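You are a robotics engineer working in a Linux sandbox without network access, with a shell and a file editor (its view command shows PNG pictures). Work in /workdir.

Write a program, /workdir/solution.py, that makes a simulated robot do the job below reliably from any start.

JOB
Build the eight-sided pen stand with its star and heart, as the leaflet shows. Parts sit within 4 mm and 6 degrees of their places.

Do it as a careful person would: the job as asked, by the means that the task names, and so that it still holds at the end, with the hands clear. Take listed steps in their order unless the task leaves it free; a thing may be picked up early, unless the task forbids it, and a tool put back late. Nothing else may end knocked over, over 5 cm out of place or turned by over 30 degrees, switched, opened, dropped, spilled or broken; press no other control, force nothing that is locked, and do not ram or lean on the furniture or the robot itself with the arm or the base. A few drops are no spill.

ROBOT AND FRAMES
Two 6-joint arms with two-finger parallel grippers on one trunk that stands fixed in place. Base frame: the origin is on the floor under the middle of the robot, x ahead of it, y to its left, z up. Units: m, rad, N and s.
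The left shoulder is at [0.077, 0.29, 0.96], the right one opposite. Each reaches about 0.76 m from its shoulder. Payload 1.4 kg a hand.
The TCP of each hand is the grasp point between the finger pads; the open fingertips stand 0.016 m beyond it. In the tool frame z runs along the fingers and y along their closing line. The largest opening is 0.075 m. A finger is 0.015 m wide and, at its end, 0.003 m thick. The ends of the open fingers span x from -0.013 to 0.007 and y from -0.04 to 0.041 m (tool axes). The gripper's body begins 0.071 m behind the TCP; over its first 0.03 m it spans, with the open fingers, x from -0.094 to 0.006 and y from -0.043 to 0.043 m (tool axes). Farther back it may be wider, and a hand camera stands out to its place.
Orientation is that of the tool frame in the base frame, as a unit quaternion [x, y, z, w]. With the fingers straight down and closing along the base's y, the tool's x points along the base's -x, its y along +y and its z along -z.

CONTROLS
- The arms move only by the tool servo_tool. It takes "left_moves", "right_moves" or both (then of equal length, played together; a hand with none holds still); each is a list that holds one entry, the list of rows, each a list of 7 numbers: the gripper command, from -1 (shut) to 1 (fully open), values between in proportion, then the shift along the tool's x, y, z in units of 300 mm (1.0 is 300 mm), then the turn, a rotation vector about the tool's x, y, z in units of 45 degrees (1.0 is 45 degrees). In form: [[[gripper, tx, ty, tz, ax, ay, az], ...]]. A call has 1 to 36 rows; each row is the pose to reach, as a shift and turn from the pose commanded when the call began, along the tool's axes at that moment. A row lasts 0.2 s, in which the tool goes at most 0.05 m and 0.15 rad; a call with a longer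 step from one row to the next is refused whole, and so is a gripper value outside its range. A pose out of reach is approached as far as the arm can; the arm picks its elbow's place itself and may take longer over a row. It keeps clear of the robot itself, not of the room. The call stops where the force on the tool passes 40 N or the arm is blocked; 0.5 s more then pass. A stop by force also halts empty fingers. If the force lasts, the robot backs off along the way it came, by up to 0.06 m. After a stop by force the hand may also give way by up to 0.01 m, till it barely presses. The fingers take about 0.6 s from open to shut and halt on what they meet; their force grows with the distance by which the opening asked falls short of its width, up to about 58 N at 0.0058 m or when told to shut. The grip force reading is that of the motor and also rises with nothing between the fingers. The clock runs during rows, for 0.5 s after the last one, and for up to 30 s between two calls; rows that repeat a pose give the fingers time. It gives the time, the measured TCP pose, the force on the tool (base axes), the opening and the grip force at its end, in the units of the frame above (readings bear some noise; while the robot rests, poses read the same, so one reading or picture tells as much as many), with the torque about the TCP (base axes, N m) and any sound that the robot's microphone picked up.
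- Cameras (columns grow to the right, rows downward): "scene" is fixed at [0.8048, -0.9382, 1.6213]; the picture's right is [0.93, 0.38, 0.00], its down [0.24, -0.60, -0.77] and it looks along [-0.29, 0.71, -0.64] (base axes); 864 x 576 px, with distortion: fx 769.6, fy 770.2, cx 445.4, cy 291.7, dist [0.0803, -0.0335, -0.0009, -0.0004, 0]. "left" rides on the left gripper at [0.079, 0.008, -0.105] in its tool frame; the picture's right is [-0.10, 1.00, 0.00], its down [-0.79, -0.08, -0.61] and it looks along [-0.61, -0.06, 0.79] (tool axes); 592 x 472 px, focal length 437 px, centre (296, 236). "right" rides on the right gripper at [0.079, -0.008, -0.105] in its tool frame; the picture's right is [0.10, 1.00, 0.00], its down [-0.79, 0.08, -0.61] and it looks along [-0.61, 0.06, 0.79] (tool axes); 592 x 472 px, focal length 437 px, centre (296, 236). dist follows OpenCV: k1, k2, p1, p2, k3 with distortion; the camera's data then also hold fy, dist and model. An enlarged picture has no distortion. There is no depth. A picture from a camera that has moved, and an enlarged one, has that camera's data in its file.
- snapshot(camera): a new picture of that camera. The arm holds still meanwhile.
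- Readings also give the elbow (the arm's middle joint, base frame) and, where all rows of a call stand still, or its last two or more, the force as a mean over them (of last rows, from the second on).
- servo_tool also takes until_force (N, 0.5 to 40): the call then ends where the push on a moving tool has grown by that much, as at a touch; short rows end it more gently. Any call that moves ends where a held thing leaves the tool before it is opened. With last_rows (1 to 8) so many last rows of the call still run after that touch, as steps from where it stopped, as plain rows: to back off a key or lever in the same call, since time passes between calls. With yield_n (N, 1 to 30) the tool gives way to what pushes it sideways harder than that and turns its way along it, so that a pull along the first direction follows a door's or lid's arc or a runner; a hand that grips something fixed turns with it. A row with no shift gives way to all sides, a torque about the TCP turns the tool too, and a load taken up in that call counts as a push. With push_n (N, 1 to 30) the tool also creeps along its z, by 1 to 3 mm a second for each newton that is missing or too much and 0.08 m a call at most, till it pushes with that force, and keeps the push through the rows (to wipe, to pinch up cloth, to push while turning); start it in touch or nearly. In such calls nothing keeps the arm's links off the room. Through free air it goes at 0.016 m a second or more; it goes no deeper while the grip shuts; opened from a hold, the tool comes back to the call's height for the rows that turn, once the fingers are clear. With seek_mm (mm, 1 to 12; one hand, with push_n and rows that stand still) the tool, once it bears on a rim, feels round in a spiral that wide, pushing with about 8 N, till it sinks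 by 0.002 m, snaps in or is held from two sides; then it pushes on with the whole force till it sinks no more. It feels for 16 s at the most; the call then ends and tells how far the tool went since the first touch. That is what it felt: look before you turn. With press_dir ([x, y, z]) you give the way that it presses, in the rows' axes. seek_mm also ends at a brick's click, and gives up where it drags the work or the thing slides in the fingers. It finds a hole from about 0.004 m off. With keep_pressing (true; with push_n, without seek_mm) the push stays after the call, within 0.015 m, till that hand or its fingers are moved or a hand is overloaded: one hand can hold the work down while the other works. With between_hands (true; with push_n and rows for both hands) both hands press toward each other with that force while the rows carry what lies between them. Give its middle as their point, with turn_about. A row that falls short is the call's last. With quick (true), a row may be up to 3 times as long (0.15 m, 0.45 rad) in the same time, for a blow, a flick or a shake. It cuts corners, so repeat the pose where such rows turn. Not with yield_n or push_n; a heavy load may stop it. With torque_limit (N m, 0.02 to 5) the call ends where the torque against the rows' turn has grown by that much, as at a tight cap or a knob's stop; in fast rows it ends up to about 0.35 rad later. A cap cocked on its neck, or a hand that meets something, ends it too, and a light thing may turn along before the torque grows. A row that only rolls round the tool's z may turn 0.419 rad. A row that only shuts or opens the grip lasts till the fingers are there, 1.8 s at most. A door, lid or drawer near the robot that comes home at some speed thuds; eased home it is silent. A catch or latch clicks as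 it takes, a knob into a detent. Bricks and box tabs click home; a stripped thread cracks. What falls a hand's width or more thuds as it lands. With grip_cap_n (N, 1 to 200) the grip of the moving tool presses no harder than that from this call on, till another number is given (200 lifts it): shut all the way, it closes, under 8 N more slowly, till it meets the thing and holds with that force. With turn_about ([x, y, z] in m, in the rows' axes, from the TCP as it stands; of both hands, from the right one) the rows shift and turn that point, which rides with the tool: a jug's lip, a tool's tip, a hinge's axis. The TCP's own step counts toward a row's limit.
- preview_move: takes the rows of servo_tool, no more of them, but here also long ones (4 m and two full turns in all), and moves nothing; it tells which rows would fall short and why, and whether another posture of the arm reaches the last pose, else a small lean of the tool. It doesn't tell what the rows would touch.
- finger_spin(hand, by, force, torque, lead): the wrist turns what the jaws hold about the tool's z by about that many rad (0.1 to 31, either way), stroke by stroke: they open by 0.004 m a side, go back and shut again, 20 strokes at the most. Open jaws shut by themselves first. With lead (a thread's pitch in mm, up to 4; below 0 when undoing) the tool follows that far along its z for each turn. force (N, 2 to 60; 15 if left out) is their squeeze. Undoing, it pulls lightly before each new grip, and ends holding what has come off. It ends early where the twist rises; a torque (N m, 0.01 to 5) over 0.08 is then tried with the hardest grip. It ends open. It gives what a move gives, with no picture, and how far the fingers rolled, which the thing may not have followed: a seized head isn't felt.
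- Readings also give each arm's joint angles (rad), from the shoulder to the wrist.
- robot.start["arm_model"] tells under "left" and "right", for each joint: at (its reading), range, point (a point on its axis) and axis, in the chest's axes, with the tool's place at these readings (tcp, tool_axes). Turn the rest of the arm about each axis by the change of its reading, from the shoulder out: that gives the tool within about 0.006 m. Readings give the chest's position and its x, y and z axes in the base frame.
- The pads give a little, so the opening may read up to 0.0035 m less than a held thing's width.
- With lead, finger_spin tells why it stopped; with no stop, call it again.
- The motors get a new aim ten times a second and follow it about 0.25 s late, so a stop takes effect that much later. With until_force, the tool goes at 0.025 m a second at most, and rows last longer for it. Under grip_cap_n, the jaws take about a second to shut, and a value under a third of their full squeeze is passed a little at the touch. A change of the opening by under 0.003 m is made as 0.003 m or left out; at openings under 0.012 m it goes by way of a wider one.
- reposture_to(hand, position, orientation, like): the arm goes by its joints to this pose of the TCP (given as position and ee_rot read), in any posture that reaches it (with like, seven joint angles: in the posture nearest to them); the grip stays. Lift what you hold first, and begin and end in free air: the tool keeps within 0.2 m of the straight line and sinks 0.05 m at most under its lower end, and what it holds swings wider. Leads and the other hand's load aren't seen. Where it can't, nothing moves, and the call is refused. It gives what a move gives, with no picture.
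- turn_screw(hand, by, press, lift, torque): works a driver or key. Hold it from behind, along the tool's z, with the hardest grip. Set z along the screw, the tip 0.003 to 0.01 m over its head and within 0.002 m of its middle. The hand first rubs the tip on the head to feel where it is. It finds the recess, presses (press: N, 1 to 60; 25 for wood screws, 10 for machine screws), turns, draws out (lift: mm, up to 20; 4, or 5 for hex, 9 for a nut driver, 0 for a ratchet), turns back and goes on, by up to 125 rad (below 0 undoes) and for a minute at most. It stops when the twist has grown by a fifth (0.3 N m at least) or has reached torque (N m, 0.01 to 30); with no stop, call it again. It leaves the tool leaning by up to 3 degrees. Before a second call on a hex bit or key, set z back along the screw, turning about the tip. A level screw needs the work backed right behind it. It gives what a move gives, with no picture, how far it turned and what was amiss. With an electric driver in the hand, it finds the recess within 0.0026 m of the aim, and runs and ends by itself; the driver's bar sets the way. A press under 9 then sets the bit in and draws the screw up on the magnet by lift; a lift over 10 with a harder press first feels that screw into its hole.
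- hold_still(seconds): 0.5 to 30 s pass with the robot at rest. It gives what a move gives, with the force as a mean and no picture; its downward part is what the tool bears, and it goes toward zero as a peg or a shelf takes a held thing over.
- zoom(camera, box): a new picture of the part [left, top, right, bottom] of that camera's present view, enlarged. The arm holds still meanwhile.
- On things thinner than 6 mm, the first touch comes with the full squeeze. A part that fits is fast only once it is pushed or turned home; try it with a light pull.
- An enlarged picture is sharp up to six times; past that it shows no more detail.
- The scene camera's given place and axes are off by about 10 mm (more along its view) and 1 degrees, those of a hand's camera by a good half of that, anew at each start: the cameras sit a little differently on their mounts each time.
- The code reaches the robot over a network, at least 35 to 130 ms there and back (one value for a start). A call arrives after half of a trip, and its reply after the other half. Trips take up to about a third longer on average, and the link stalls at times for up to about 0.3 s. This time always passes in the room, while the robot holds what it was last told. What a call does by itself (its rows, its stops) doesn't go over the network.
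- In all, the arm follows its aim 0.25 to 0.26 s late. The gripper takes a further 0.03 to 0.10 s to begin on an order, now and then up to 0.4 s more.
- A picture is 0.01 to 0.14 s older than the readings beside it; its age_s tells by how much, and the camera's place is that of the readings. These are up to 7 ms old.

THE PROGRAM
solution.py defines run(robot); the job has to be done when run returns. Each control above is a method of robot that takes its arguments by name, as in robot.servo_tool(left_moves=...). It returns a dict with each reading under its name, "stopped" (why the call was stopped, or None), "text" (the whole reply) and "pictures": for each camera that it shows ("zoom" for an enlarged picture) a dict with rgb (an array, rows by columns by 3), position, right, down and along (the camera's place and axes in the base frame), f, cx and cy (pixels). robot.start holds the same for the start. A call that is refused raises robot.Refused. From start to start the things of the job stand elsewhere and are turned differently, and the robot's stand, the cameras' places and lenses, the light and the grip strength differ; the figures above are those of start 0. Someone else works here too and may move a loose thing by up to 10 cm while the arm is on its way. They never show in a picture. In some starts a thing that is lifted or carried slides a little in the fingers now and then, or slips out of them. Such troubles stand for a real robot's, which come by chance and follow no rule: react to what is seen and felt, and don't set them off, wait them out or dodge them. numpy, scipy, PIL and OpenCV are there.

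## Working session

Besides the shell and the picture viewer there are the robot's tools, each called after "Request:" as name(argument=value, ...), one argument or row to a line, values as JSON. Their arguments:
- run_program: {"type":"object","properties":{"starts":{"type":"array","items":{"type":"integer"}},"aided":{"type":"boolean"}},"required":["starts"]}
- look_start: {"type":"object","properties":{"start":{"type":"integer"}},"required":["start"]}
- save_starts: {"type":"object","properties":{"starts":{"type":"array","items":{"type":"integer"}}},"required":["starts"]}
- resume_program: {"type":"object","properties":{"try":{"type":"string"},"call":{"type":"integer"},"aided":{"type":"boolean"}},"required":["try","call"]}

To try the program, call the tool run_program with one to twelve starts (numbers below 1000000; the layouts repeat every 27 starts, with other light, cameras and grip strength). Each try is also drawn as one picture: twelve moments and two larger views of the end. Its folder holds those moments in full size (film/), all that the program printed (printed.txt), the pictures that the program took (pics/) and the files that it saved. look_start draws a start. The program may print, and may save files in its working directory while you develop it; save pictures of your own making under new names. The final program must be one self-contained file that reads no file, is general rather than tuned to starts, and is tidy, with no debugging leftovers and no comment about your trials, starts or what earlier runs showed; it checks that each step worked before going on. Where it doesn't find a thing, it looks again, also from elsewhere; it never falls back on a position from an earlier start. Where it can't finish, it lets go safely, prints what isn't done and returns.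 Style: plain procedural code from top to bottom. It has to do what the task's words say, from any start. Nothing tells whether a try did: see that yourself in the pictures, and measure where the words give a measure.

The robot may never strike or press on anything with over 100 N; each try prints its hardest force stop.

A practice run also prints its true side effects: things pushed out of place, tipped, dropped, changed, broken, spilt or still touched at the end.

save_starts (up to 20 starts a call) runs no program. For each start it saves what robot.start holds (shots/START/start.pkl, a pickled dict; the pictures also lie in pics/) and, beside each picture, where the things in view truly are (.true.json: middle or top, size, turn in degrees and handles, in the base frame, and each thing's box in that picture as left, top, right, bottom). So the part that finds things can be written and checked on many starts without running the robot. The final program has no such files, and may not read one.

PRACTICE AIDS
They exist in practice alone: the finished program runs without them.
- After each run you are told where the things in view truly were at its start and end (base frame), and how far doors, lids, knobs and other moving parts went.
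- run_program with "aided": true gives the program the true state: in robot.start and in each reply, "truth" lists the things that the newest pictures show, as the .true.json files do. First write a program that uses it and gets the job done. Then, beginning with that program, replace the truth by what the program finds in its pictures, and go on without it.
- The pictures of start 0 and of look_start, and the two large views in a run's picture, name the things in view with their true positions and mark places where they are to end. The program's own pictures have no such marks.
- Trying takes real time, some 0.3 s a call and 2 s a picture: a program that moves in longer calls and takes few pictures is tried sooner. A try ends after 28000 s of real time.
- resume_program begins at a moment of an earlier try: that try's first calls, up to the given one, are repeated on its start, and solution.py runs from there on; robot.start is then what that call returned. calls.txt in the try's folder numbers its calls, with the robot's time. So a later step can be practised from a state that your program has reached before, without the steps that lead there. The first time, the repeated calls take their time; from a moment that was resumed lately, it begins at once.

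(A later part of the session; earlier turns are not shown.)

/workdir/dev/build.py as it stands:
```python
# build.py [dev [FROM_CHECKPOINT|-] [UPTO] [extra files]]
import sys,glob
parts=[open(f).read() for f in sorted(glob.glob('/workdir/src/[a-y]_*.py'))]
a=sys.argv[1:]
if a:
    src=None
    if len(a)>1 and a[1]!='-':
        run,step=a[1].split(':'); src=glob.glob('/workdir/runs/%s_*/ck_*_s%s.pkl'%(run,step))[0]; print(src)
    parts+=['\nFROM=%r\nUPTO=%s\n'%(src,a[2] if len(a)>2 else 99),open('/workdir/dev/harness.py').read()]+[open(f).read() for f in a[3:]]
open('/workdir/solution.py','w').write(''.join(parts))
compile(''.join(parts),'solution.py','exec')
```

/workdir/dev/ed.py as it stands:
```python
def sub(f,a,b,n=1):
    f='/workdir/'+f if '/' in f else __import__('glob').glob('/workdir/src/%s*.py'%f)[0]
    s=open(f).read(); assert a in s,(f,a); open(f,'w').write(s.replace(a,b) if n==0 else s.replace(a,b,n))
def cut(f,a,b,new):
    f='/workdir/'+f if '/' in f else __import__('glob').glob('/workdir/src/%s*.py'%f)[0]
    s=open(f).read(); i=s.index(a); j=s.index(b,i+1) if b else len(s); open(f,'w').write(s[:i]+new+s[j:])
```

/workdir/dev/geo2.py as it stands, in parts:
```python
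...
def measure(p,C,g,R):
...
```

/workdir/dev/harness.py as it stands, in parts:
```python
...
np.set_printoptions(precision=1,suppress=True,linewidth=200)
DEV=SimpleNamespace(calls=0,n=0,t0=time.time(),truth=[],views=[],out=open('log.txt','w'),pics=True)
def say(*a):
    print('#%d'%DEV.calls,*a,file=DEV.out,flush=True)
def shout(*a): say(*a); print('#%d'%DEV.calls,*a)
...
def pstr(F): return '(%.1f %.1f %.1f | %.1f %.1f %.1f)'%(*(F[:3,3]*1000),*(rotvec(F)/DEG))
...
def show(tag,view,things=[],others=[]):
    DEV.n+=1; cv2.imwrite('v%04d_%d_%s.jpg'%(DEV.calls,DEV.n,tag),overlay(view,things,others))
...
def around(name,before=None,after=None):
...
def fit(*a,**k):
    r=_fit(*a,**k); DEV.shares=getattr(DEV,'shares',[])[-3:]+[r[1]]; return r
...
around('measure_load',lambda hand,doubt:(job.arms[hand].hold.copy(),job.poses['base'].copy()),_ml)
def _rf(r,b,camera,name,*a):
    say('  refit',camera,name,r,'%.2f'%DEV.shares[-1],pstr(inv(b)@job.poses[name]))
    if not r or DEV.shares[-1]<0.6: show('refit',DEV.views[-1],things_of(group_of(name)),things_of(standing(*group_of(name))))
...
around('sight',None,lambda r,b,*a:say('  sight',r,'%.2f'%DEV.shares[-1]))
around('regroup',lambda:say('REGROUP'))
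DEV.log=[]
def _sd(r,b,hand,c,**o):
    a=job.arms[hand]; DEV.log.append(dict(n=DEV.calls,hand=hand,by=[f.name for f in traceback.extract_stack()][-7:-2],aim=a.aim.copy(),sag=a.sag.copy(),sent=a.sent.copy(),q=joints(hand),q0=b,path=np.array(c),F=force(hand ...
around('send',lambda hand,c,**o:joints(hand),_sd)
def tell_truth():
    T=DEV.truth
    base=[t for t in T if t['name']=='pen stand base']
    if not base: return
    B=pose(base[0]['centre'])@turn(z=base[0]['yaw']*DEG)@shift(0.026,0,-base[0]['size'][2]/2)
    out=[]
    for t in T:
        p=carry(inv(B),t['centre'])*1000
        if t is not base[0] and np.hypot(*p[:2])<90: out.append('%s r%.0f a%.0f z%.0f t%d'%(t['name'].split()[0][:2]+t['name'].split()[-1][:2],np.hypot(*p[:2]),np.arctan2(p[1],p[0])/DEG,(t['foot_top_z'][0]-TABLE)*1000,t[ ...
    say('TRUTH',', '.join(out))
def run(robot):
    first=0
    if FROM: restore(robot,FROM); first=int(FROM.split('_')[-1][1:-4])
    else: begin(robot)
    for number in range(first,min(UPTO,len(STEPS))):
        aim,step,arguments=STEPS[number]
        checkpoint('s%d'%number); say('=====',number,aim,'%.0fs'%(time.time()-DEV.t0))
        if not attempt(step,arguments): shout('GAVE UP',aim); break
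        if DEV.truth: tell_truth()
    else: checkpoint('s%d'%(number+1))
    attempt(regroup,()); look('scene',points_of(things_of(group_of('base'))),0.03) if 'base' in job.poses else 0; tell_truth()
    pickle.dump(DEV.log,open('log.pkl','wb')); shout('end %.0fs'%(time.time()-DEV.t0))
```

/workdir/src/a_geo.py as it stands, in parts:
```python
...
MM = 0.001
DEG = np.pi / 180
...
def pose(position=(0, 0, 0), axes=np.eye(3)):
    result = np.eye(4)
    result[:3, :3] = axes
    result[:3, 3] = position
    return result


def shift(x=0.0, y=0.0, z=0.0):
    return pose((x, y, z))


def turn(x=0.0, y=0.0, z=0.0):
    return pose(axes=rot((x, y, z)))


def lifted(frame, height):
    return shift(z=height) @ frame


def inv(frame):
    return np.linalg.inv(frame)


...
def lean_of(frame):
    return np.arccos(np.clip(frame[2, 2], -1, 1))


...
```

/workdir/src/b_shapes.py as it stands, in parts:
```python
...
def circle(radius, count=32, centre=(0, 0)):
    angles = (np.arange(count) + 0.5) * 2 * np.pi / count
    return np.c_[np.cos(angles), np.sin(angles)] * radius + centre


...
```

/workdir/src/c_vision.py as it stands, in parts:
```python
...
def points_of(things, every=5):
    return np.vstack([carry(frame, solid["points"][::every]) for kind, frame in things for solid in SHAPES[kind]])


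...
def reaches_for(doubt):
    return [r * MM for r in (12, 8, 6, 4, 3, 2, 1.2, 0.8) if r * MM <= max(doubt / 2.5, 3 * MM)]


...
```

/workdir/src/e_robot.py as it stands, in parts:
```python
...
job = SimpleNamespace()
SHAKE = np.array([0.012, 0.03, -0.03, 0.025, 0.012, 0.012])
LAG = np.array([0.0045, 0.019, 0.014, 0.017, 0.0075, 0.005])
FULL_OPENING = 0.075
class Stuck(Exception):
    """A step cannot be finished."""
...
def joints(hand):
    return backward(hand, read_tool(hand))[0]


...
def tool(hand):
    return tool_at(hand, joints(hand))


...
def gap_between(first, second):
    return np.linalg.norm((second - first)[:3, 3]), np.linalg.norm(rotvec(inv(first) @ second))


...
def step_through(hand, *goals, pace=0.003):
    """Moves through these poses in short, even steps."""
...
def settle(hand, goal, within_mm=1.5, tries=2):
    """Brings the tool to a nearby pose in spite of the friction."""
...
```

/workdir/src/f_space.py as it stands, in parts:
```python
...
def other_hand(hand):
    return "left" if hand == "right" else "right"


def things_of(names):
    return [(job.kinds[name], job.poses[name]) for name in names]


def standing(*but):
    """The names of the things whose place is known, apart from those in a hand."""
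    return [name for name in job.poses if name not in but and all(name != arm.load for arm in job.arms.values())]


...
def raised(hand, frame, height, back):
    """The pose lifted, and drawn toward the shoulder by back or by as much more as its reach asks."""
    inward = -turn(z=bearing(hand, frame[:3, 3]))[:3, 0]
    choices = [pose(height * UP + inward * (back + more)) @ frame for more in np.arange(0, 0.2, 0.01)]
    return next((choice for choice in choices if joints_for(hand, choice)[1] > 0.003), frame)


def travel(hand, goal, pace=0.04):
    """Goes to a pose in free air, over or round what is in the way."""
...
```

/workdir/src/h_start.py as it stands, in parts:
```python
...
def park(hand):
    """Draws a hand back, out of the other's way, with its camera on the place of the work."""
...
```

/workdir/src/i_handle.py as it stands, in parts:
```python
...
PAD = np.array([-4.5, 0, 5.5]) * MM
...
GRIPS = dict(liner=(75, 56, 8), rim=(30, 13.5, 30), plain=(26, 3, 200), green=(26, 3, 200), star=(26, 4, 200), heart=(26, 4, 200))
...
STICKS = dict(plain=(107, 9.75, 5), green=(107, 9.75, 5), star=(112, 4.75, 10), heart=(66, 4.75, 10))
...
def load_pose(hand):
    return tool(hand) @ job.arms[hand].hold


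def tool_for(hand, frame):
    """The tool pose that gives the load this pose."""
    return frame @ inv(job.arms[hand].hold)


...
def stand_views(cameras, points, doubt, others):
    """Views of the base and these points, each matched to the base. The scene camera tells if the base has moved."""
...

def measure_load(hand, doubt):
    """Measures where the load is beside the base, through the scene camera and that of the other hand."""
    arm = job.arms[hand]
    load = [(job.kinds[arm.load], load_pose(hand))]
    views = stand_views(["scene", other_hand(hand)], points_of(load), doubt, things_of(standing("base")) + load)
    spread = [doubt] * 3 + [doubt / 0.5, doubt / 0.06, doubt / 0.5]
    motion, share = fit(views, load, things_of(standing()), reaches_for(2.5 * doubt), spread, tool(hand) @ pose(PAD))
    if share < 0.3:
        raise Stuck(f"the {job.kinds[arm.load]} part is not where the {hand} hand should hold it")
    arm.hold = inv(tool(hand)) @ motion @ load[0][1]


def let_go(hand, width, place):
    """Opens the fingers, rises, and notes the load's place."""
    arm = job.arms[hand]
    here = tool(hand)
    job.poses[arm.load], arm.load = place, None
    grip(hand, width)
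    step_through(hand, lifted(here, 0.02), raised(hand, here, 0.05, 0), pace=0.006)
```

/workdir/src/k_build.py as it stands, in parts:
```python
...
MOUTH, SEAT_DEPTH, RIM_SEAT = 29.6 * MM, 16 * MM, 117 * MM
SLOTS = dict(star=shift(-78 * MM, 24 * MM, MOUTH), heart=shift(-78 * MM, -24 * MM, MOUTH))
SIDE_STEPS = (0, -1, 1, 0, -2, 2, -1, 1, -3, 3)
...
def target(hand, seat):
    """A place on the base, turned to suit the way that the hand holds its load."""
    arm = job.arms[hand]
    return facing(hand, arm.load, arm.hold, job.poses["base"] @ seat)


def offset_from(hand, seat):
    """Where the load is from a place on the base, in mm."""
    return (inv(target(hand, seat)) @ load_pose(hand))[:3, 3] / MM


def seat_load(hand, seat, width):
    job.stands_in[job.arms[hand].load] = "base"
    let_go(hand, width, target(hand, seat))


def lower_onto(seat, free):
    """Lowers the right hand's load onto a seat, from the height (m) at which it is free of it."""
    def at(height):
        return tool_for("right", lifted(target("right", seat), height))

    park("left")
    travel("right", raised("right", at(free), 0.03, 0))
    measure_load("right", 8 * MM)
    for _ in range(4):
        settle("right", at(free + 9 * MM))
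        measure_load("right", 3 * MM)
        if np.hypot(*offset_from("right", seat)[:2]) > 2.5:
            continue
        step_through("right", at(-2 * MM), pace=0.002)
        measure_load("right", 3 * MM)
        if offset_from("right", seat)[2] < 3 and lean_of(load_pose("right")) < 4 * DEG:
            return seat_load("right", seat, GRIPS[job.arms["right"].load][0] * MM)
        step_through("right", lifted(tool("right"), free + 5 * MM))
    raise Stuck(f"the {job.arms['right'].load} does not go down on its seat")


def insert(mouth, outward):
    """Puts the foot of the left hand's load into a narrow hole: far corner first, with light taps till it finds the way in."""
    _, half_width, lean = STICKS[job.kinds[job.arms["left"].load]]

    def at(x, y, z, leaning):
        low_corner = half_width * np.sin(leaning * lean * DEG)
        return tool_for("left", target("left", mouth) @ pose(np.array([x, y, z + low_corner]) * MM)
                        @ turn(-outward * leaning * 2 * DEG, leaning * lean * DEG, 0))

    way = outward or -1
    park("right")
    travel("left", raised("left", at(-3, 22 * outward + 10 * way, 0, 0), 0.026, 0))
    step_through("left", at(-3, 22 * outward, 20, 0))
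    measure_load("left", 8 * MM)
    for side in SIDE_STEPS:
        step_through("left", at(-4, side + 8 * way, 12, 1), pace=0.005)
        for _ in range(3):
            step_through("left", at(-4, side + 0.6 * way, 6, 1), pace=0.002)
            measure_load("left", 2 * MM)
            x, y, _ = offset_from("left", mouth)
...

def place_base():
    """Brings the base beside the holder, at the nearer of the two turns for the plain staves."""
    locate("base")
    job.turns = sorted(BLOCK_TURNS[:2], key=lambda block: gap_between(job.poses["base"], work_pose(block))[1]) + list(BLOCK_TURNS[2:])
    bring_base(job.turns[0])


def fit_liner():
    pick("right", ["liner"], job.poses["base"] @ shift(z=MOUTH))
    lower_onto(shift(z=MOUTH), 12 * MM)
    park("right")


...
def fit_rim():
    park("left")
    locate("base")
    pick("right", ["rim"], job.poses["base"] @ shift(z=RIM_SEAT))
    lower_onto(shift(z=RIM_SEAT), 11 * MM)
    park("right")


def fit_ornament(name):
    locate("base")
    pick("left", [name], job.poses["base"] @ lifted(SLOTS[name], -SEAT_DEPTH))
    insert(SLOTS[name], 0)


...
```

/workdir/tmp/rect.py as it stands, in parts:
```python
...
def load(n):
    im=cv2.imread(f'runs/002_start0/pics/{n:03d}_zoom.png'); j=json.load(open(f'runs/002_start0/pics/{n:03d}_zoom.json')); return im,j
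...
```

```bash
cd /workdir && cat > tmp/e.py <<'E'
exec(open('dev/ed.py').read())
cut('k_','def lower_onto','def place_base','''def lower_onto(seat, free):
    """Lowers the right hand's load onto a seat, from the height (mm) at which it is free of it.

    Where it lands on an edge, it is stirred lightly: that draws staves that lean out into the rim.
    """
    def at(x, y, z):
        return tool_for("right", target("right", seat) @ pose(np.array([x, y, z]) * MM))

    park("left")
    travel("right", raised("right", at(0, 0, free), 0.03, 0))
    measure_load("right", 8 * MM)
    for radius in (4, 5, 4, 6, 5):
        settle("right", at(0, 0, free + 9))
        measure_load("right", 3 * MM)
        if np.hypot(*offset_from("right", seat)[:2]) > 2.5:
            continue
        step_through("right", at(0, 0, free - 5), pace=0.002)
        for _ in range(2):
            if offset_from("right", seat)[2] > free - 2:
                step_through("right", *[at(x, y, free - 5) for x, y in circle(radius, 8)], at(0, 0, free - 6))
                measure_load("right", 3 * MM)
        if offset_from("right", seat)[2] < free - 2:
            step_through("right", at(0, 0, -2), pace=0.002)
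            measure_load("right", 3 * MM)
            if offset_from("right", seat)[2] < 3 and lean_of(load_pose("right")) < 4 * DEG:
                return seat_load("right", seat, GRIPS[job.arms["right"].load][0] * MM)
        step_through("right", lifted(tool("right"), 0.012))
    raise Stuck(f"the {job.arms['right'].load} does not go down on its seat")


def insert(mouth, way):
    """Puts the foot of the left hand's load into a narrow hole, coming from one side of it (way).

    The foot lands on its far corner, is wiped across till that corner drops in, and then forward till the rest follows.
    """
    _, half_width, lean = STICKS[job.kinds[job.arms["left"].load]]

    def at(x, y, z, leaning):
        low_corner = half_width * np.sin(leaning * lean * DEG)
        return tool_for("left", target("left", mouth) @ pose(np.array([x, way * y, z + low_corner]) * MM)
                        @ turn(-way * leaning * 3 * DEG, leaning * lean * DEG, 0))

    park("right")
    travel("left", raised("left", at(-3, 32, 0, 0), 0.026, 0))
    step_through("left", at(-3, 22, 20, 0))
    measure_load("left", 8 * MM)
    for side in SIDE_STEPS:
        step_through("left", at(-4, side + 7, 13, 1), pace=0.005)
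        for _ in range(3):
            step_through("left", at(-4, side - 1, 8, 1), pace=0.002)
            measure_load("left", 2 * MM)
            x, y, _ = offset_from("left", mouth)
            if abs(x + 4) < 2.5 and abs(way * y - side + 1) < 1:
                break
        step_through("left", at(-3, side - 1.2, -3, 1), pace=0.002)
        offset_from("left", mouth)
        step_through("left", at(-3, side + 1.5, -5, 1), pace=0.0007)
        offset_from("left", mouth)
        step_through("left", at(2, side, -8, 0.8), pace=0.001)
        if offset_from("left", mouth)[2] < -2.5:
            step_through("left", at(0, 0, -10, 0.2), at(0, 0, -14, 0))
            if offset_from("left", mouth)[2] < -8:
                return seat_load("left", lifted(mouth, -SEAT_DEPTH), 0.014)
        step_through("left", at(-3, side, 10, 1), pace=0.004)
    raise Stuck(f"the {job.kinds[job.arms['left'].load]} part does not go into its hole")


''')
sub('k_','lower_onto(shift(z=MOUTH), 12 * MM)','lower_onto(shift(z=MOUTH), 12)')
sub('k_','lower_onto(shift(z=RIM_SEAT), 11 * MM)','lower_onto(shift(z=RIM_SEAT), 11)')
sub('k_','insert(SLOTS[name], 0)','insert(SLOTS[name], -1)')
sub('e_','LAG = np.array([0.0045, 0.019, 0.014, 0.017, 0.0075, 0.005])','LAG = np.array([0.0042, 0.017, 0.012, 0.014, 0.0075, 0.005])')
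E
python3 tmp/e.py && python3 dev/build.py dev 019:11
```

```text
/workdir/runs/019_start3/ck_438_s11.pkl
```

Request:
resume_program(
  try="019_start3",
  call=438,
  aided=true,
)

```text
start 3: the program ran to its end; ended at 966 s after 135 calls; force stops 0; side effects: none; picture: runs/020_start3/film.png
truly, at the start (base frame, m): pen stand base middle [0.534, -0.014, 0.76], turned 27.0 degrees; card liner middle [0.685, -0.081, 0.776], turned 29.0 degrees; eight-sided rim middle [0.618, -0.198, 0.749], turned 109.0 degrees; card star middle [0.459, 0.18, 0.814], turned -44.0 degrees; card heart middle [0.501, 0.137, 0.784], turned -44.0 degrees; plain stave middle [0.33, 0.042, 0.803], turned -44.0 degrees; green stave middle [0.362, 0.075, 0.803], turned -44.0 degrees; plain stave middle [0.401, 0.038, 0.803], turned -44.0 degrees; green stave middle [0.369, 0.005, 0.803], turned -44.0 degrees; plain stave middle [0.432, 0.071, 0.803], turned -44.0 degrees; green stave middle [0.394, 0.109, 0.803], turned -44.0 degrees; plain stave middle [0.426, 0.142, 0.803], turned -44.0 degrees; green stave middle [0.464, 0.104, 0.803], turned -44.0 degrees; stave holder middle [0.411, 0.088, 0.75], turned -44.0 degrees; pen stand leaflet middle [0.739, 0.132, 0.873], turned -49.0 degrees
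truly, at the end (base frame, m): pen stand base middle [0.495, -0.023, 0.76], turned 17.0 degrees; card liner middle [0.52, -0.015, 0.806], turned 4.0 degrees; eight-sided rim middle [0.522, -0.014, 0.866], turned 105.0 degrees; card star middle [0.438, -0.012, 0.822], turned 17.0 degrees; card heart middle [0.452, -0.061, 0.792], turned 17.0 degrees; plain stave middle [0.528, -0.044, 0.811], turned -163.0 degrees; green stave middle [0.534, 0.013, 0.811], turned -29.0 degrees; plain stave middle [0.55, -0.007, 0.811], turned -73.0 degrees; green stave middle [0.547, -0.03, 0.811], turned -118.0 degrees; plain stave middle [0.491, -0.023, 0.811], turned -74.0 degrees; green stave middle [0.505, -0.042, 0.811], turned -28.0 degrees; plain stave middle [0.511, 0.015, 0.811], turned -163.0 degrees; green stave middle [0.492, -0.001, 0.811], turned -119.0 degrees; stave holder middle [0.41, 0.089, 0.75], turned -44.0 degrees
Trouble: the rim is not where it was
#573 end 787s
```

```bash
cd /workdir && cut -c1-260 runs/020_start3/log.txt
```

```text
#438 ===== 11 the rim is on 538s
#441   refit scene base True 0.92 (0.0 0.0 -0.0 | -0.0 0.0 0.0)
#442   refit scene rim True 0.98 (-0.0 -0.0 -0.0 | -0.0 0.0 0.0)
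#445   refit right rim False 0.00 (-0.0 0.0 0.0 | -0.0 0.0 -0.0)
#445 REGROUP
#451   refit scene base True 0.91 (-0.0 0.0 -0.0 | -0.0 0.0 0.0)
#452   refit scene rim False 0.04 (-0.0 0.0 0.0 | -0.0 0.0 -0.0)
#454   refit scene rim True 0.96 (0.1 -1.1 -0.0 | -0.0 0.0 3.7)
#454   find rim True
#457   refit right rim True 0.90 (0.9 0.8 0.0 | -0.0 -0.0 -0.0)
#460   pinch rim  tilt 45 off -3 width 0.0123 (-1.7 0.5 -0.2 | -0.1 -0.5 -0.1)
#464   measure  [89.3 81.8 76.6] change (2.1 -0.2 -0.4 | -0.7 -0.1 0.5) base (-0.0 -0.1 at (0.9 -0.6 39.5 | -1.1 0.4 1.0)
#468   measure  [88.4 81.2 74.9] change (-0.3 1.5 -0.7 | -0.1 0.2 0.0) base (-0.0 0.1  at (-2.0 1.6 17.8 | -0.3 0.5 0.0)
#468     offset [-2.   1.6 17.8] F [ 0.9  0.6 -0.1]
#471   measure  [88.4 81.4 80.4] change (-0.2 -0.1 -0.3 | -0.0 0.0 -0.0) base (0.0 -0.0  at (0.6 0.2 20.4 | -0.1 0.1 0.1)
#471     offset [ 0.6  0.2 20.4] F [ 0.6  0.2 -1. ]
#472     offset [3.5 1.  9.9] F [-0.9  0.2  1.3]
#475   measure  [91.3 82.5 88.5] change (0.1 -1.5 -0.3 | -0.2 0.2 -0.0) base (-0.0 -0.0 at (0.3 -1.5 2.4 | 0.0 0.4 -0.2)
#475     offset [ 0.3 -1.5  2.4] F [ 4.4  2.9 -1.2]
#475     offset [ 0.3 -1.5  2.4] F [ 4.4  2.9 -1.2]
#478   measure  [93.  82.3 89.5] change (0.4 0.1 1.4 | -0.1 -0.3 -0.0) base (0.0 0.0 0 at (2.6 1.5 0.1 | 0.2 -0.9 -0.0)
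#478     offset [2.6 1.5 0.1] F [-1.8 -0.5 -0.2]
#482 TRUTH cali r0 a54 z30 t0, eiri r3 a48 z117 t0, plst r30 a-91 z14 t2, grst r31 a46 z14 t0, plst r31 a-1 z14 t0, grst r31 a-45 z14 t0, plst r30 a180 z14 t2, grst r30 a-136 z14 t1, plst r32 a89 z14 t0, grst r31 a136 z14 t0
#482 ===== 12 the star is in 614s
#483   refit scene base True 0.93 (0.0 0.0 -0.0 | -0.0 0.0 -0.0)
#484   refit scene holder True 0.58 (-0.2 0.1 0.0 | -0.0 0.0 0.0)
#487   refit scene holder True 0.58 (0.0 -0.0 0.0 | -0.0 0.0 -0.0)
#490   pinch star  tilt 35 off -30 width 0.0048 (1.7 -0.3 1.7 | 0.2 0.1 0.1)
#495   measure  [89.7 89.5 72.2] change (-5.8 -0.2 -4.0 | 0.2 0.0 -0.3) base (-0.0 0.0  at (-8.6 -22.9 15.0 | 0.1 -0.1 -0.1)
#499   measure  [90.9 89.5 67.8] change (1.0 -0.4 -0.2 | 0.0 -0.1 -0.0) base (-0.0 0.0  at (-2.7 -0.3 7.2 | 2.9 10.0 -0.0)
#499     offset [-2.7 -0.3  7.2] F [ 4.1 -4.3  1.2]
#502   measure  [90.5 92.2 70.8] change (0.4 0.5 -0.1 | 0.0 -0.0 -0.0) base (0.0 0.0 0 at (-3.7 2.0 6.8 | 3.1 10.0 0.1)
#502     offset [-3.7  2.   6.8] F [ 4.  -2.7  0.1]
#505   measure  [90.6 88.6 70.1] change (0.4 0.6 -0.1 | 0.0 0.1 -0.0) base (0.0 0.1 0 at (-3.8 1.4 10.3 | 2.9 10.0 -0.1)
#505     offset [-3.8  1.4 10.3] F [ 2.1 -3.8 -0.3]
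#506     offset [-1.9 -1.4  0.1] F [ 3.2 -4.4  1.2]
#507     offset [-2.6 -3.2 -0.9] F [0.  0.6 1.2]
#508     offset [-1.4 -3.3 -1.1] F [-1.   1.7  0.7]
#513   measure  [88.9 90.2 69.9] change (-0.9 -1.8 0.7 | -0.1 -0.1 -0.0) base (0.0 -0.1  at (-4.4 -0.2 7.0 | 2.8 9.9 -0.1)
#513     offset [-4.4 -0.2  7. ] F [ 3.2 -3.3  0.7]
#516   measure  [89.  92.  65.9] change (0.0 0.2 0.2 | -0.0 0.0 -0.0) base (-0.0 0.0  at (-3.3 2.3 7.8 | 2.8 9.9 -0.1)
#516     offset [-3.3  2.3  7.8] F [-2.7  2.5 -2.1]
#517     offset [-2.3  3.1 -0. ] F [ 1.4 -3.3  4.1]
#518     offset [-4.4  0.7 -0.3] F [-3.4  3.   1.2]
#519     offset [ 0.5 -4.3  0.1] F [ 3.1 -3.5  3.2]
#524   measure  [90.3 90.5 72.6] change (0.2 -0.5 -0.1 | -0.1 0.0 -0.0) base (0.1 -0.0  at (-3.2 0.3 6.9 | 3.2 10.1 -0.1)
#524     offset [-3.2  0.3  6.9] F [ 6.5 -7.2  1.9]
#525     offset [-1.  -0.7 -3.7] F [ 3.8 -3.   0.2]
#526     offset [-2.9 -2.3 -2.7] F [-1.   1.4  0.4]
#527     offset [-1.9 -1.6 -6.8] F [ 3.8 -2.7  1.1]
#528     offset [ -1.2  -2.2 -14.6] F [ 2.1 -3.5  0. ]
#530 TRUTH cali r0 a54 z30 t0, eiri r3 a16 z117 t0, cast r82 a161 z14 t3, plst r30 a-91 z14 t1, grst r31 a46 z14 t0, plst r31 a-1 z14 t0, grst r31 a-45 z14 t0, plst r30 a180 z14 t2, grst r30 a-136 z14 t1, plst r32 a89 z14 t0, grst r31 a136 z14 t1
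#530 ===== 13 the heart is in 711s
#531   refit scene base True 0.90 (0.0 -0.0 0.0 | -0.0 0.0 0.0)
#532   refit scene holder True 0.68 (-0.3 -0.3 -0.0 | -0.0 0.0 0.1)
#535   refit scene holder True 0.71 (0.0 0.0 -0.0 | -0.0 0.0 0.0)
#538   pinch heart  tilt 35 off -27 width 0.0042 (0.9 -0.9 1.7 | 0.0 0.1 -0.1)
#543   measure  [90.7 89.6 67.2] change (-5.4 0.5 -4.3 | 0.2 -0.4 -0.1) base (-0.0 -0.1 at (-8.8 -21.5 14.8 | 0.2 -0.4 -0.2)
#547   measure  [95.  91.7 66. ] change (0.8 0.4 -0.1 | -0.0 0.3 -0.0) base (0.0 0.0 0 at (-3.1 2.2 4.4 | 3.4 10.6 -0.0)
#547     offset [-3.1  2.2  4.4] F [ 5.2 -5.5 -1. ]
#550   measure  [94.5 93.9 68.3] change (2.2 1.1 0.5 | 0.0 -0.3 -0.0) base (0.0 0.0 0 at (-1.7 0.6 7.5 | 2.9 9.8 -0.1)
#550     offset [-1.7  0.6  7.5] F [-3.   3.2 -1.7]
#551     offset [-3.3 -0.2  0. ] F [ 0.8 -0.9 -0.6]
#552     offset [-4.  -0.4 -0.5] F [ 2.2 -1.2  2.3]
#553     offset [ 0.7 -5.1  0.5] F [ 2.6 -3.5  1.9]
#558   measure  [96.3 93.8 67.1] change (-2.5 -1.0 -0.9 | -0.0 0.6 -0.0) base (0.0 0.0 0 at (-6.3 0.5 7.0 | 3.1 10.5 0.2)
#558     offset [-6.3  0.5  7. ] F [ 4.8 -5.9 -0.3]
#561   measure  [94.7 91.3 65.7] change (0.3 0.3 0.2 | -0.0 0.1 -0.0) base (0.0 0.1 0 at (-1.6 1.7 8.5 | 2.8 10.0 0.1)
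#561     offset [-1.6  1.7  8.5] F [ 4.8 -5.9  0.5]
#562     offset [-1.2  1.4 -2.1] F [ 3.5 -5.3 -0.3]
#563     offset [-3.2  0.1 -1.1] F [-5.2  6.8 -0.4]
#564     offset [-2.   0.8 -8.3] F [ 3.6 -3.3 -1. ]
#565     offset [ -1.3  -0.1 -15. ] F [ 1.8 -3.6 -0.4]
#567 TRUTH cali r0 a54 z30 t0, eiri r3 a16 z117 t0, cast r82 a161 z14 t3, cahe r82 a-163 z14 t0, plst r30 a-91 z14 t1, grst r32 a47 z14 t0, plst r31 a-1 z14 t0, grst r31 a-45 z14 t0, plst r30 a178 z14 t2, grst r30 a-136 z14 t1, plst r32 a89 z14 t0, grst r31 a1
#567 REGROUP
#573 TRUTH cali r0 a54 z30 t0, eiri r3 a16 z117 t0, cast r82 a161 z14 t3, cahe r82 a-163 z14 t0, plst r30 a-91 z14 t1, grst r32 a47 z14 t0, plst r31 a-1 z14 t0, grst r31 a-45 z14 t0, plst r30 a178 z14 t2, grst r30 a-136 z14 t1, plst r32 a89 z14 t0, grst r31 a1
#573 end 787s
```

View /workdir/runs/020_start3/film.png

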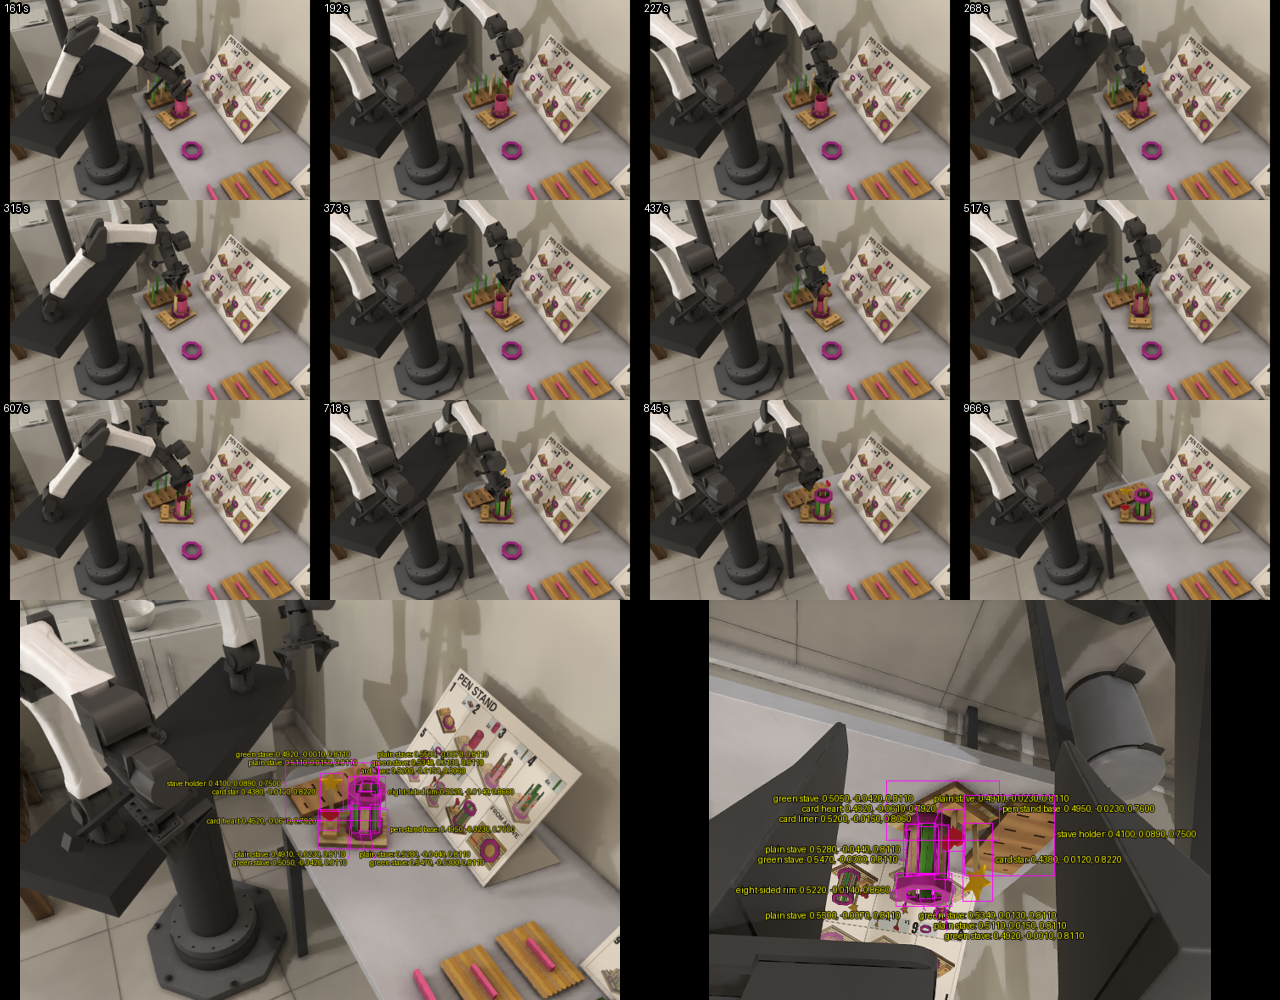

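```bash
cd /workdir && cat > tmp/e.py <<'E'
exec(open('dev/ed.py').read())
cut('i_','def measure_load','def let_go','''def measure(hand, thing, doubt, spread, pivot=None):
    """Matches a thing at the base in the views of the scene camera and of the other hand. Gives its pose, or None."""
    others = [other for other in things_of(standing()) if other[1] is not thing[1]]
    views = stand_views(["scene", other_hand(hand)], points_of([thing]), doubt, [other for other in others if other[0] != "base"] + [thing])
    others = [other for other in things_of(standing()) if other[0] != thing[0] or gap_between(other[1], thing[1])[0] > 5 * MM]
    motion, share = fit(views, [thing], others, reaches_for(2.5 * doubt), spread, pivot)
    return motion @ thing[1] if share > 0.3 else None


def measure_load(hand, doubt):
    """Measures how the hand holds its load."""
    arm = job.arms[hand]
    spread = [doubt] * 3 + [doubt / 0.5, doubt / 0.06, doubt / 0.5]
    seen = measure(hand, (job.kinds[arm.load], load_pose(hand)), doubt, spread, tool(hand) @ pose(PAD))
    if seen is None:
        raise Stuck(f"the {job.kinds[arm.load]} part is not where the {hand} hand should hold it")
    arm.hold = inv(tool(hand)) @ seen


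''')
cut('i_','def measure(hand','def measure_load','''def measure(hand, name, frame, doubt, spread, pivot=None):
    """Matches a part near a pose at the base, through the scene camera and that of the other hand. Gives its pose, or None."""
    part = [(job.kinds[name], frame)]
    views = stand_views(["scene", other_hand(hand)], points_of(part), doubt, things_of(standing("base", name)) + part)
    motion, share = fit(views, part, things_of(standing(name)), reaches_for(2.5 * doubt), spread, pivot)
    return motion @ frame if share > 0.3 else None


''')
sub('i_','measure(hand, (job.kinds[arm.load], load_pose(hand)), doubt','measure(hand, arm.load, load_pose(hand), doubt')
cut('k_','def seat_load','def lower_onto','''def seat_load(hand, seat, width):
    """Lets go of the load in its seat, and makes sure that it stays there."""
    name = job.arms[hand].load
    job.stands_in[name] = "base"
    let_go(hand, width, target(hand, seat))
    spread = [1 * MM, 1 * MM, 4 * MM, 3 * DEG, 1 * DEG, 1 * DEG] if hand == "left" else [4 * MM] * 3 + [3 * DEG] * 3
    seen = measure(hand, name, job.poses[name], 6 * MM, spread)
    if seen is None or gap_between(seen, job.poses[name])[0] > 4 * MM:
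        raise Stuck(f"the {job.kinds[name]} part is not in its place")


''')
sub('k_','''                return seat_load("right", seat, GRIPS''','''                for _ in range(3):
                    if np.hypot(*offset_from("right", seat)[:2]) > 1.2:
                        job.arms["right"].aim = joints("right")
                        step_through("right", at(0, 0, 1))
                        measure_load("right", 2 * MM)
                return seat_load("right", seat, GRIPS''')
sub('dev/harness.py','pics=True','pics=False')
sub('dev/harness.py',"def _rf(","""def _me(r,b,hand,name,frame,doubt,*a):
    if name==job.arms[hand].load: return
    say('  confirm',name,np.array(DEV.shares[-3:])*100,pstr(inv(frame)@r) if isinstance(r,np.ndarray) else r)
    if not isinstance(r,np.ndarray) or DEV.shares[-1]<0.5:
        for v in DEV.views[-2:]: show('c',v,[(job.kinds[name],r if isinstance(r,np.ndarray) else frame)],things_of(standing(name)))
around('measure',None,_me)
def _rf(""")
sub('dev/harness.py',"    pickle.dump(DEV.log","    shout('FINAL',DEV.last_truth if DEV.truth else '')\n    pickle.dump(DEV.log")
sub('dev/harness.py',"    say('TRUTH',', '.join(out))","    DEV.last_truth=', '.join(out); say('TRUTH',DEV.last_truth)")
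sub('dev/harness.py',"pics=False","pics=False,last_truth=''")
sub('dev/harness.py',"around('regroup',lambda:say('REGROUP'))","""around('regroup',lambda:say('REGROUP'))
_print=print
def print(*a,**k):
    if a and a[0]=='Trouble:': say('TROUBLE',*a[1:]); a=('#%d'%DEV.calls,)+a
    _print(*a,**k)""")
E
python3 tmp/e.py && python3 dev/build.py dev -
```

```text
(no output)
```

Request:
run_program(
  starts=[1,2,4,5],
  aided=true,
)

```text
start 1: the program ran to its end; ended at 1065 s after 689 calls; force stops 0; side effects: none; picture: runs/021_start1/film.png
truly, at the start (base frame, m): pen stand base middle [0.602, 0.042, 0.76], turned 148.0 degrees; card liner middle [0.475, -0.044, 0.776], turned 60.0 degrees; eight-sided rim middle [0.642, -0.255, 0.749], turned 18.0 degrees; card star middle [0.462, 0.165, 0.814], turned -45.0 degrees; card heart middle [0.503, 0.121, 0.784], turned -45.0 degrees; plain stave middle [0.33, 0.029, 0.803], turned -45.0 degrees; green stave middle [0.363, 0.062, 0.803], turned -45.0 degrees; plain stave middle [0.401, 0.024, 0.803], turned -45.0 degrees; green stave middle [0.368, -0.009, 0.803], turned -45.0 degrees; plain stave middle [0.433, 0.056, 0.803], turned -45.0 degrees; green stave middle [0.395, 0.094, 0.803], turned -45.0 degrees; plain stave middle [0.428, 0.127, 0.803], turned -45.0 degrees; green stave middle [0.466, 0.089, 0.803], turned -45.0 degrees; stave holder middle [0.412, 0.073, 0.75], turned -45.0 degrees; pen stand leaflet middle [0.711, 0.202, 0.873], turned -45.0 degrees
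truly, at the end (base frame, m): pen stand base middle [0.506, -0.037, 0.76], turned 14.0 degrees; card liner middle [0.532, -0.031, 0.806], turned -65.0 degrees; eight-sided rim middle [0.531, -0.031, 0.866], turned 15.0 degrees; card star middle [0.45, -0.026, 0.822], turned 14.0 degrees; card heart middle [0.461, -0.073, 0.792], turned 13.0 degrees; plain stave middle [0.562, -0.023, 0.811], turned -76.0 degrees; green stave middle [0.547, -0.005, 0.811], turned -31.0 degrees; plain stave middle [0.538, -0.061, 0.811], turned -166.0 degrees; green stave middle [0.558, -0.047, 0.811], turned -121.0 degrees; plain stave middle [0.523, 0.0, 0.811], turned -167.0 degrees; green stave middle [0.515, -0.058, 0.811], turned -31.0 degrees; plain stave middle [0.502, -0.038, 0.811], turned -76.0 degrees; green stave middle [0.506, -0.015, 0.811], turned -121.0 degrees; stave holder middle [0.411, 0.075, 0.75], turned -45.0 degrees; pen stand leaflet middle [0.711, 0.202, 0.873], turned -45.0 degrees
#338 Trouble: the plain part does not go into its hole
#689 FINAL cali r1 a-35 z30 t0, eiri r0 a-142 z117 t0, cast r81 a163 z14 t0, cahe r82 a-163 z14 t0, plst r32 a0 z14 t0, grst r30 a44 z14 t1, plst r31 a-91 z14 t0, grst r31 a-45 z14 t0, plst r32 a91 z14 t0, grst r32 a-135 z14 t0, plst r30 a-180 z14 t1, grst r30 a134 z14 t2
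#689 end 1111s

start 2: the program ran to its end; ended at 1292 s after 816 calls; force stops 0; side effects: none; picture: runs/021_start2/film.png
truly, at the start (base frame, m): pen stand base middle [0.595, -0.016, 0.76], turned 151.0 degrees; card liner middle [0.517, -0.155, 0.776], turned 156.0 degrees; eight-sided rim middle [0.701, -0.173, 0.749], turned -37.0 degrees; card star middle [0.447, 0.199, 0.814], turned -34.0 degrees; card heart middle [0.496, 0.164, 0.784], turned -34.0 degrees; plain stave middle [0.344, 0.041, 0.803], turned -34.0 degrees; green stave middle [0.369, 0.079, 0.803], turned -34.0 degrees; plain stave middle [0.414, 0.048, 0.803], turned -34.0 degrees; green stave middle [0.388, 0.01, 0.803], turned -34.0 degrees; plain stave middle [0.44, 0.087, 0.803], turned -34.0 degrees; green stave middle [0.395, 0.117, 0.803], turned -34.0 degrees; plain stave middle [0.421, 0.155, 0.803], turned -34.0 degrees; green stave middle [0.466, 0.125, 0.803], turned -34.0 degrees; stave holder middle [0.416, 0.1, 0.75], turned -34.0 degrees
truly, at the end (base frame, m): pen stand base middle [0.509, -0.021, 0.76], turned 13.0 degrees; card liner middle [0.533, -0.015, 0.806], turned 40.0 degrees; eight-sided rim middle [0.535, -0.015, 0.866], turned -32.0 degrees; card star middle [0.448, -0.011, 0.823], turned 13.0 degrees; card heart middle [0.464, -0.057, 0.792], turned 13.0 degrees; plain stave middle [0.563, -0.008, 0.811], turned -77.0 degrees; green stave middle [0.55, 0.011, 0.811], turned -31.0 degrees; plain stave middle [0.541, -0.046, 0.811], turned -167.0 degrees; green stave middle [0.56, -0.031, 0.811], turned -122.0 degrees; plain stave middle [0.526, 0.015, 0.811], turned -166.0 degrees; green stave middle [0.518, -0.042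, 0.811], turned -32.0 degrees; plain stave middle [0.504, -0.022, 0.811], turned -77.0 degrees; green stave middle [0.508, 0.001, 0.811], turned -122.0 degrees; stave holder middle [0.415, 0.1, 0.75], turned -34.0 degrees; pen stand leaflet middle [0.707, 0.18, 0.873], turned -51.0 degrees
#552 Trouble: the green part does not go into its hole
#816 FINAL cali r1 a161 z30 t0, eiri r1 a-0 z117 t0, cast r86 a164 z12 t4, cahe r82 a-162 z14 t0, plst r30 a1 z14 t1, grst r30 a46 z14 t1, plst r32 a-91 z14 t0, grst r30 a-45 z14 t1, plst r31 a92 z14 t0, grst r31 a-134 z14 t0, plst r31 a180 z14 t0, grst r31 a135 z14 t0
#816 end 1425s

start 4: the program ran to its end; ended at 180 s after 83 calls; force stops 0; side effects: none; picture: runs/021_start4/film.png
truly, at the start (base frame, m): pen stand base middle [0.642, -0.039, 0.76], turned -132.0 degrees; card liner middle [0.778, -0.102, 0.776], turned -32.0 degrees; eight-sided rim middle [0.672, -0.201, 0.749], turned -4.0 degrees; card star middle [0.539, 0.214, 0.814], turned -45.0 degrees; card heart middle [0.58, 0.171, 0.784], turned -45.0 degrees; plain stave middle [0.408, 0.077, 0.803], turned -45.0 degrees; green stave middle [0.44, 0.11, 0.803], turned -45.0 degrees; plain stave middle [0.479, 0.072, 0.803], turned -45.0 degrees; green stave middle [0.447, 0.039, 0.803], turned -45.0 degrees; plain stave middle [0.511, 0.105, 0.803], turned -45.0 degrees; green stave middle [0.473, 0.143, 0.803], turned -45.0 degrees; plain stave middle [0.505, 0.176, 0.803], turned -45.0 degrees; green stave middle [0.543, 0.138, 0.803], turned -45.0 degrees; stave holder middle [0.49, 0.122, 0.75], turned -45.0 degrees
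truly, at the end (base frame, m): pen stand base middle [0.6, -0.002, 0.76], turned 156.0 degrees; card liner middle [0.778, -0.102, 0.776], turned -32.0 degrees; eight-sided rim middle [0.672, -0.201, 0.749], turned -4.0 degrees; card star middle [0.539, 0.214, 0.814], turned -45.0 degrees; card heart middle [0.58, 0.171, 0.784], turned -45.0 degrees; plain stave middle [0.408, 0.077, 0.803], turned -45.0 degrees; green stave middle [0.44, 0.11, 0.803], turned -45.0 degrees; plain stave middle [0.479, 0.072, 0.803], turned -45.0 degrees; green stave middle [0.447, 0.039, 0.803], turned -45.0 degrees; plain stave middle [0.511, 0.105, 0.803], turned -45.0 degrees; green stave middle [0.473, 0.143, 0.803], turned -45.0 degrees; plain stave middle [0.505, 0.176, 0.803], turned -45.0 degrees; green stave middle [0.543, 0.138, 0.803], turned -45.0 degrees; stave holder middle [0.49, 0.122, 0.75], turned -45.0 degrees
#54 Trouble: the liner is not where it was
#62 Trouble: the liner is not where it was
#70 Trouble: the liner is not where it was
#78 Trouble: the liner is not where it was
#78 GAVE UP the liner is on
#83 FINAL 
#83 end 116s

start 5: the program ran to its end; ended at 416 s after 228 calls; force stops 0; side effects: none; picture: runs/021_start5/film.png
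truly, at the start (base frame, m): pen stand base middle [0.626, -0.047, 0.76], turned -36.0 degrees; card liner middle [0.659, -0.221, 0.776], turned 112.0 degrees; eight-sided rim middle [0.532, -0.141, 0.749], turned -144.0 degrees; card star middle [0.505, 0.106, 0.814], turned -46.0 degrees; card heart middle [0.546, 0.062, 0.784], turned -46.0 degrees; plain stave middle [0.372, -0.028, 0.803], turned -46.0 degrees; green stave middle [0.405, 0.004, 0.803], turned -46.0 degrees; plain stave middle [0.443, -0.034, 0.803], turned -46.0 degrees; green stave middle [0.41, -0.066, 0.803], turned -46.0 degrees; plain stave middle [0.476, -0.002, 0.803], turned -46.0 degrees; green stave middle [0.438, 0.037, 0.803], turned -46.0 degrees; plain stave middle [0.471, 0.069, 0.803], turned -46.0 degrees; green stave middle [0.509, 0.03, 0.803], turned -46.0 degrees; stave holder middle [0.455, 0.015, 0.75], turned -46.0 degrees
truly, at the end (base frame, m): pen stand base middle [0.553, -0.111, 0.76], turned 138.0 degrees; card liner middle [0.534, -0.093, 0.806], turned -151.0 degrees; eight-sided rim middle [0.721, -0.154, 0.749], turned 180.0 degrees; card star middle [0.505, 0.108, 0.814], turned -46.0 degrees; card heart middle [0.544, 0.062, 0.784], turned -46.0 degrees; plain stave middle [0.37, -0.025, 0.803], turned -46.0 degrees; green stave middle [0.403, 0.006, 0.803], turned -46.0 degrees; plain stave middle [0.509, -0.071, 0.811], turned 48.0 degrees; green stave middle [0.408, -0.064, 0.803], turned -46.0 degrees; plain stave middle [0.558, -0.115, 0.811], turned 47.0 degrees; green stave middle [0.436, 0.038, 0.803], turned -46.0 degrees; plain stave middle [0.47, 0.07, 0.803], turned -46.0 degrees; green stave middle [0.507, 0.031, 0.803], turned -46.0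 degrees; stave holder middle [0.453, 0.016, 0.75], turned -46.0 degrees
#198 Trouble: the holder is not to be seen
#205 Trouble: the holder is not to be seen
#212 Trouble: the holder is not where it was
#222 Trouble: the holder is not where it was
#222 GAVE UP stave 3 is in
#228 FINAL cali r1 a-76 z30 t0, plst r33 a-0 z14 t3, plst r32 a-179 z14 t0
#228 end 328s
```

```bash
cd /workdir; cut -c1-200 runs/021_start4/log.txt | tail -32 | head -14; ls runs/021_start4/*.jpg runs/021_start5/*.jpg; grep -n "holder" runs/021_start5/log.txt | cut -c1-150
```

```text
#34 ===== 1 the base is in reach 41s
#35   refit scene base True 0.91 (0.0 -0.0 -0.0 | 0.0 -0.0 0.0)
#36   refit scene base True 0.90 (-0.0 0.0 -0.0 | 0.0 -0.0 0.0)
#37   refit scene liner True 0.82 (-0.3 0.2 -0.0 | 0.0 -0.0 -0.9)
#38   refit scene rim True 0.96 (0.0 -0.0 -0.0 | -0.0 -0.0 -0.1)
#38 SLIDE base 23
#41   refit scene base True 0.84 (-0.0 0.0 -0.0 | -0.0 -0.0 0.0)
#45   pinch base  tilt 55 off 61 width 0.0476 (0.4 -1.6 0.3 | 0.1 -0.3 -0.0)
#48   slid (-0.0 0.0 0.0 | -0.0 -0.0 -0.0)
#50   refit scene base True 0.87 (-5.7 1.1 -0.0 | 0.0 -0.0 5.8)
#50 TRUTH 
#50 ===== 2 the liner is on 66s
#51   refit scene liner True 0.90 (0.0 -0.0 -0.0 | 0.0 0.0 1.6)
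#54   refit right liner False 0.44 (0.0 0.0 0.0 | -0.0 -0.0 0.0)
runs/021_start4/v0054_1_refit.jpg
runs/021_start4/v0062_2_refit.jpg
runs/021_start4/v0070_3_refit.jpg
runs/021_start4/v0078_4_refit.jpg
runs/021_start5/v0069_1_refit.jpg
runs/021_start5/v0116_2_refit.jpg
runs/021_start5/v0145_3_refit.jpg
runs/021_start5/v0148_4_refit.jpg
runs/021_start5/v0195_5_refit.jpg
runs/021_start5/v0197_6_refit.jpg
runs/021_start5/v0198_7_refit.jpg
runs/021_start5/v0202_8_refit.jpg
runs/021_start5/v0204_9_refit.jpg
runs/021_start5/v0205_10_refit.jpg
runs/021_start5/v0209_11_refit.jpg
runs/021_start5/v0212_12_refit.jpg
runs/021_start5/v0219_13_refit.jpg
runs/021_start5/v0222_14_refit.jpg
2:#4   refit scene holder True 0.88 (6.4 -2.1 4.0 | 0.4 -0.4 -0.7)
3:#4   find holder True
70:#116   refit scene holder True 0.59 (-1.9 -0.6 0.0 | -0.0 0.0 -0.6)
71:#119   refit scene holder True 0.61 (0.1 -0.1 0.0 | -0.0 0.0 -0.0)
86:#145   refit scene holder True 0.55 (-0.3 0.1 0.0 | -0.0 0.0 -0.1)
87:#148   refit scene holder True 0.51 (0.1 0.0 0.0 | -0.0 0.0 0.0)
111:#195   refit scene holder False 0.49 (0.0 -0.0 0.0 | 0.0 -0.0 0.0)
112:#197   refit scene holder False 0.49 (0.0 0.0 0.0 | 0.0 0.0 0.0)
113:#198   refit scene holder False 0.48 (0.0 0.0 0.0 | 0.0 0.0 -0.0)
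114:#198   find holder False
115:#198 TROUBLE the holder is not to be seen
118:#202   refit scene holder False 0.50 (0.0 -0.0 0.0 | 0.0 -0.0 0.0)
119:#204   refit scene holder False 0.49 (0.0 0.0 0.0 | 0.0 0.0 0.0)
120:#205   refit scene holder False 0.48 (0.0 0.0 0.0 | 0.0 0.0 -0.0)
121:#205   find holder False
122:#205 TROUBLE the holder is not to be seen
125:#209   refit scene holder True 0.50 (-0.3 0.2 0.0 | -0.0 0.0 0.0)
126:#212   refit scene holder False 0.50 (0.0 0.0 -0.0 | -0.0 0.0 -0.0)
127:#212 TROUBLE the holder is not where it was
130:#219   refit scene holder True 0.50 (0.1 0.0 0.0 | -0.0 0.0 -0.0)
131:#222   refit scene holder False 0.49 (0.0 0.0 0.0 | 0.0 0.0 0.0)
132:#222 TROUBLE the holder is not where it was
```

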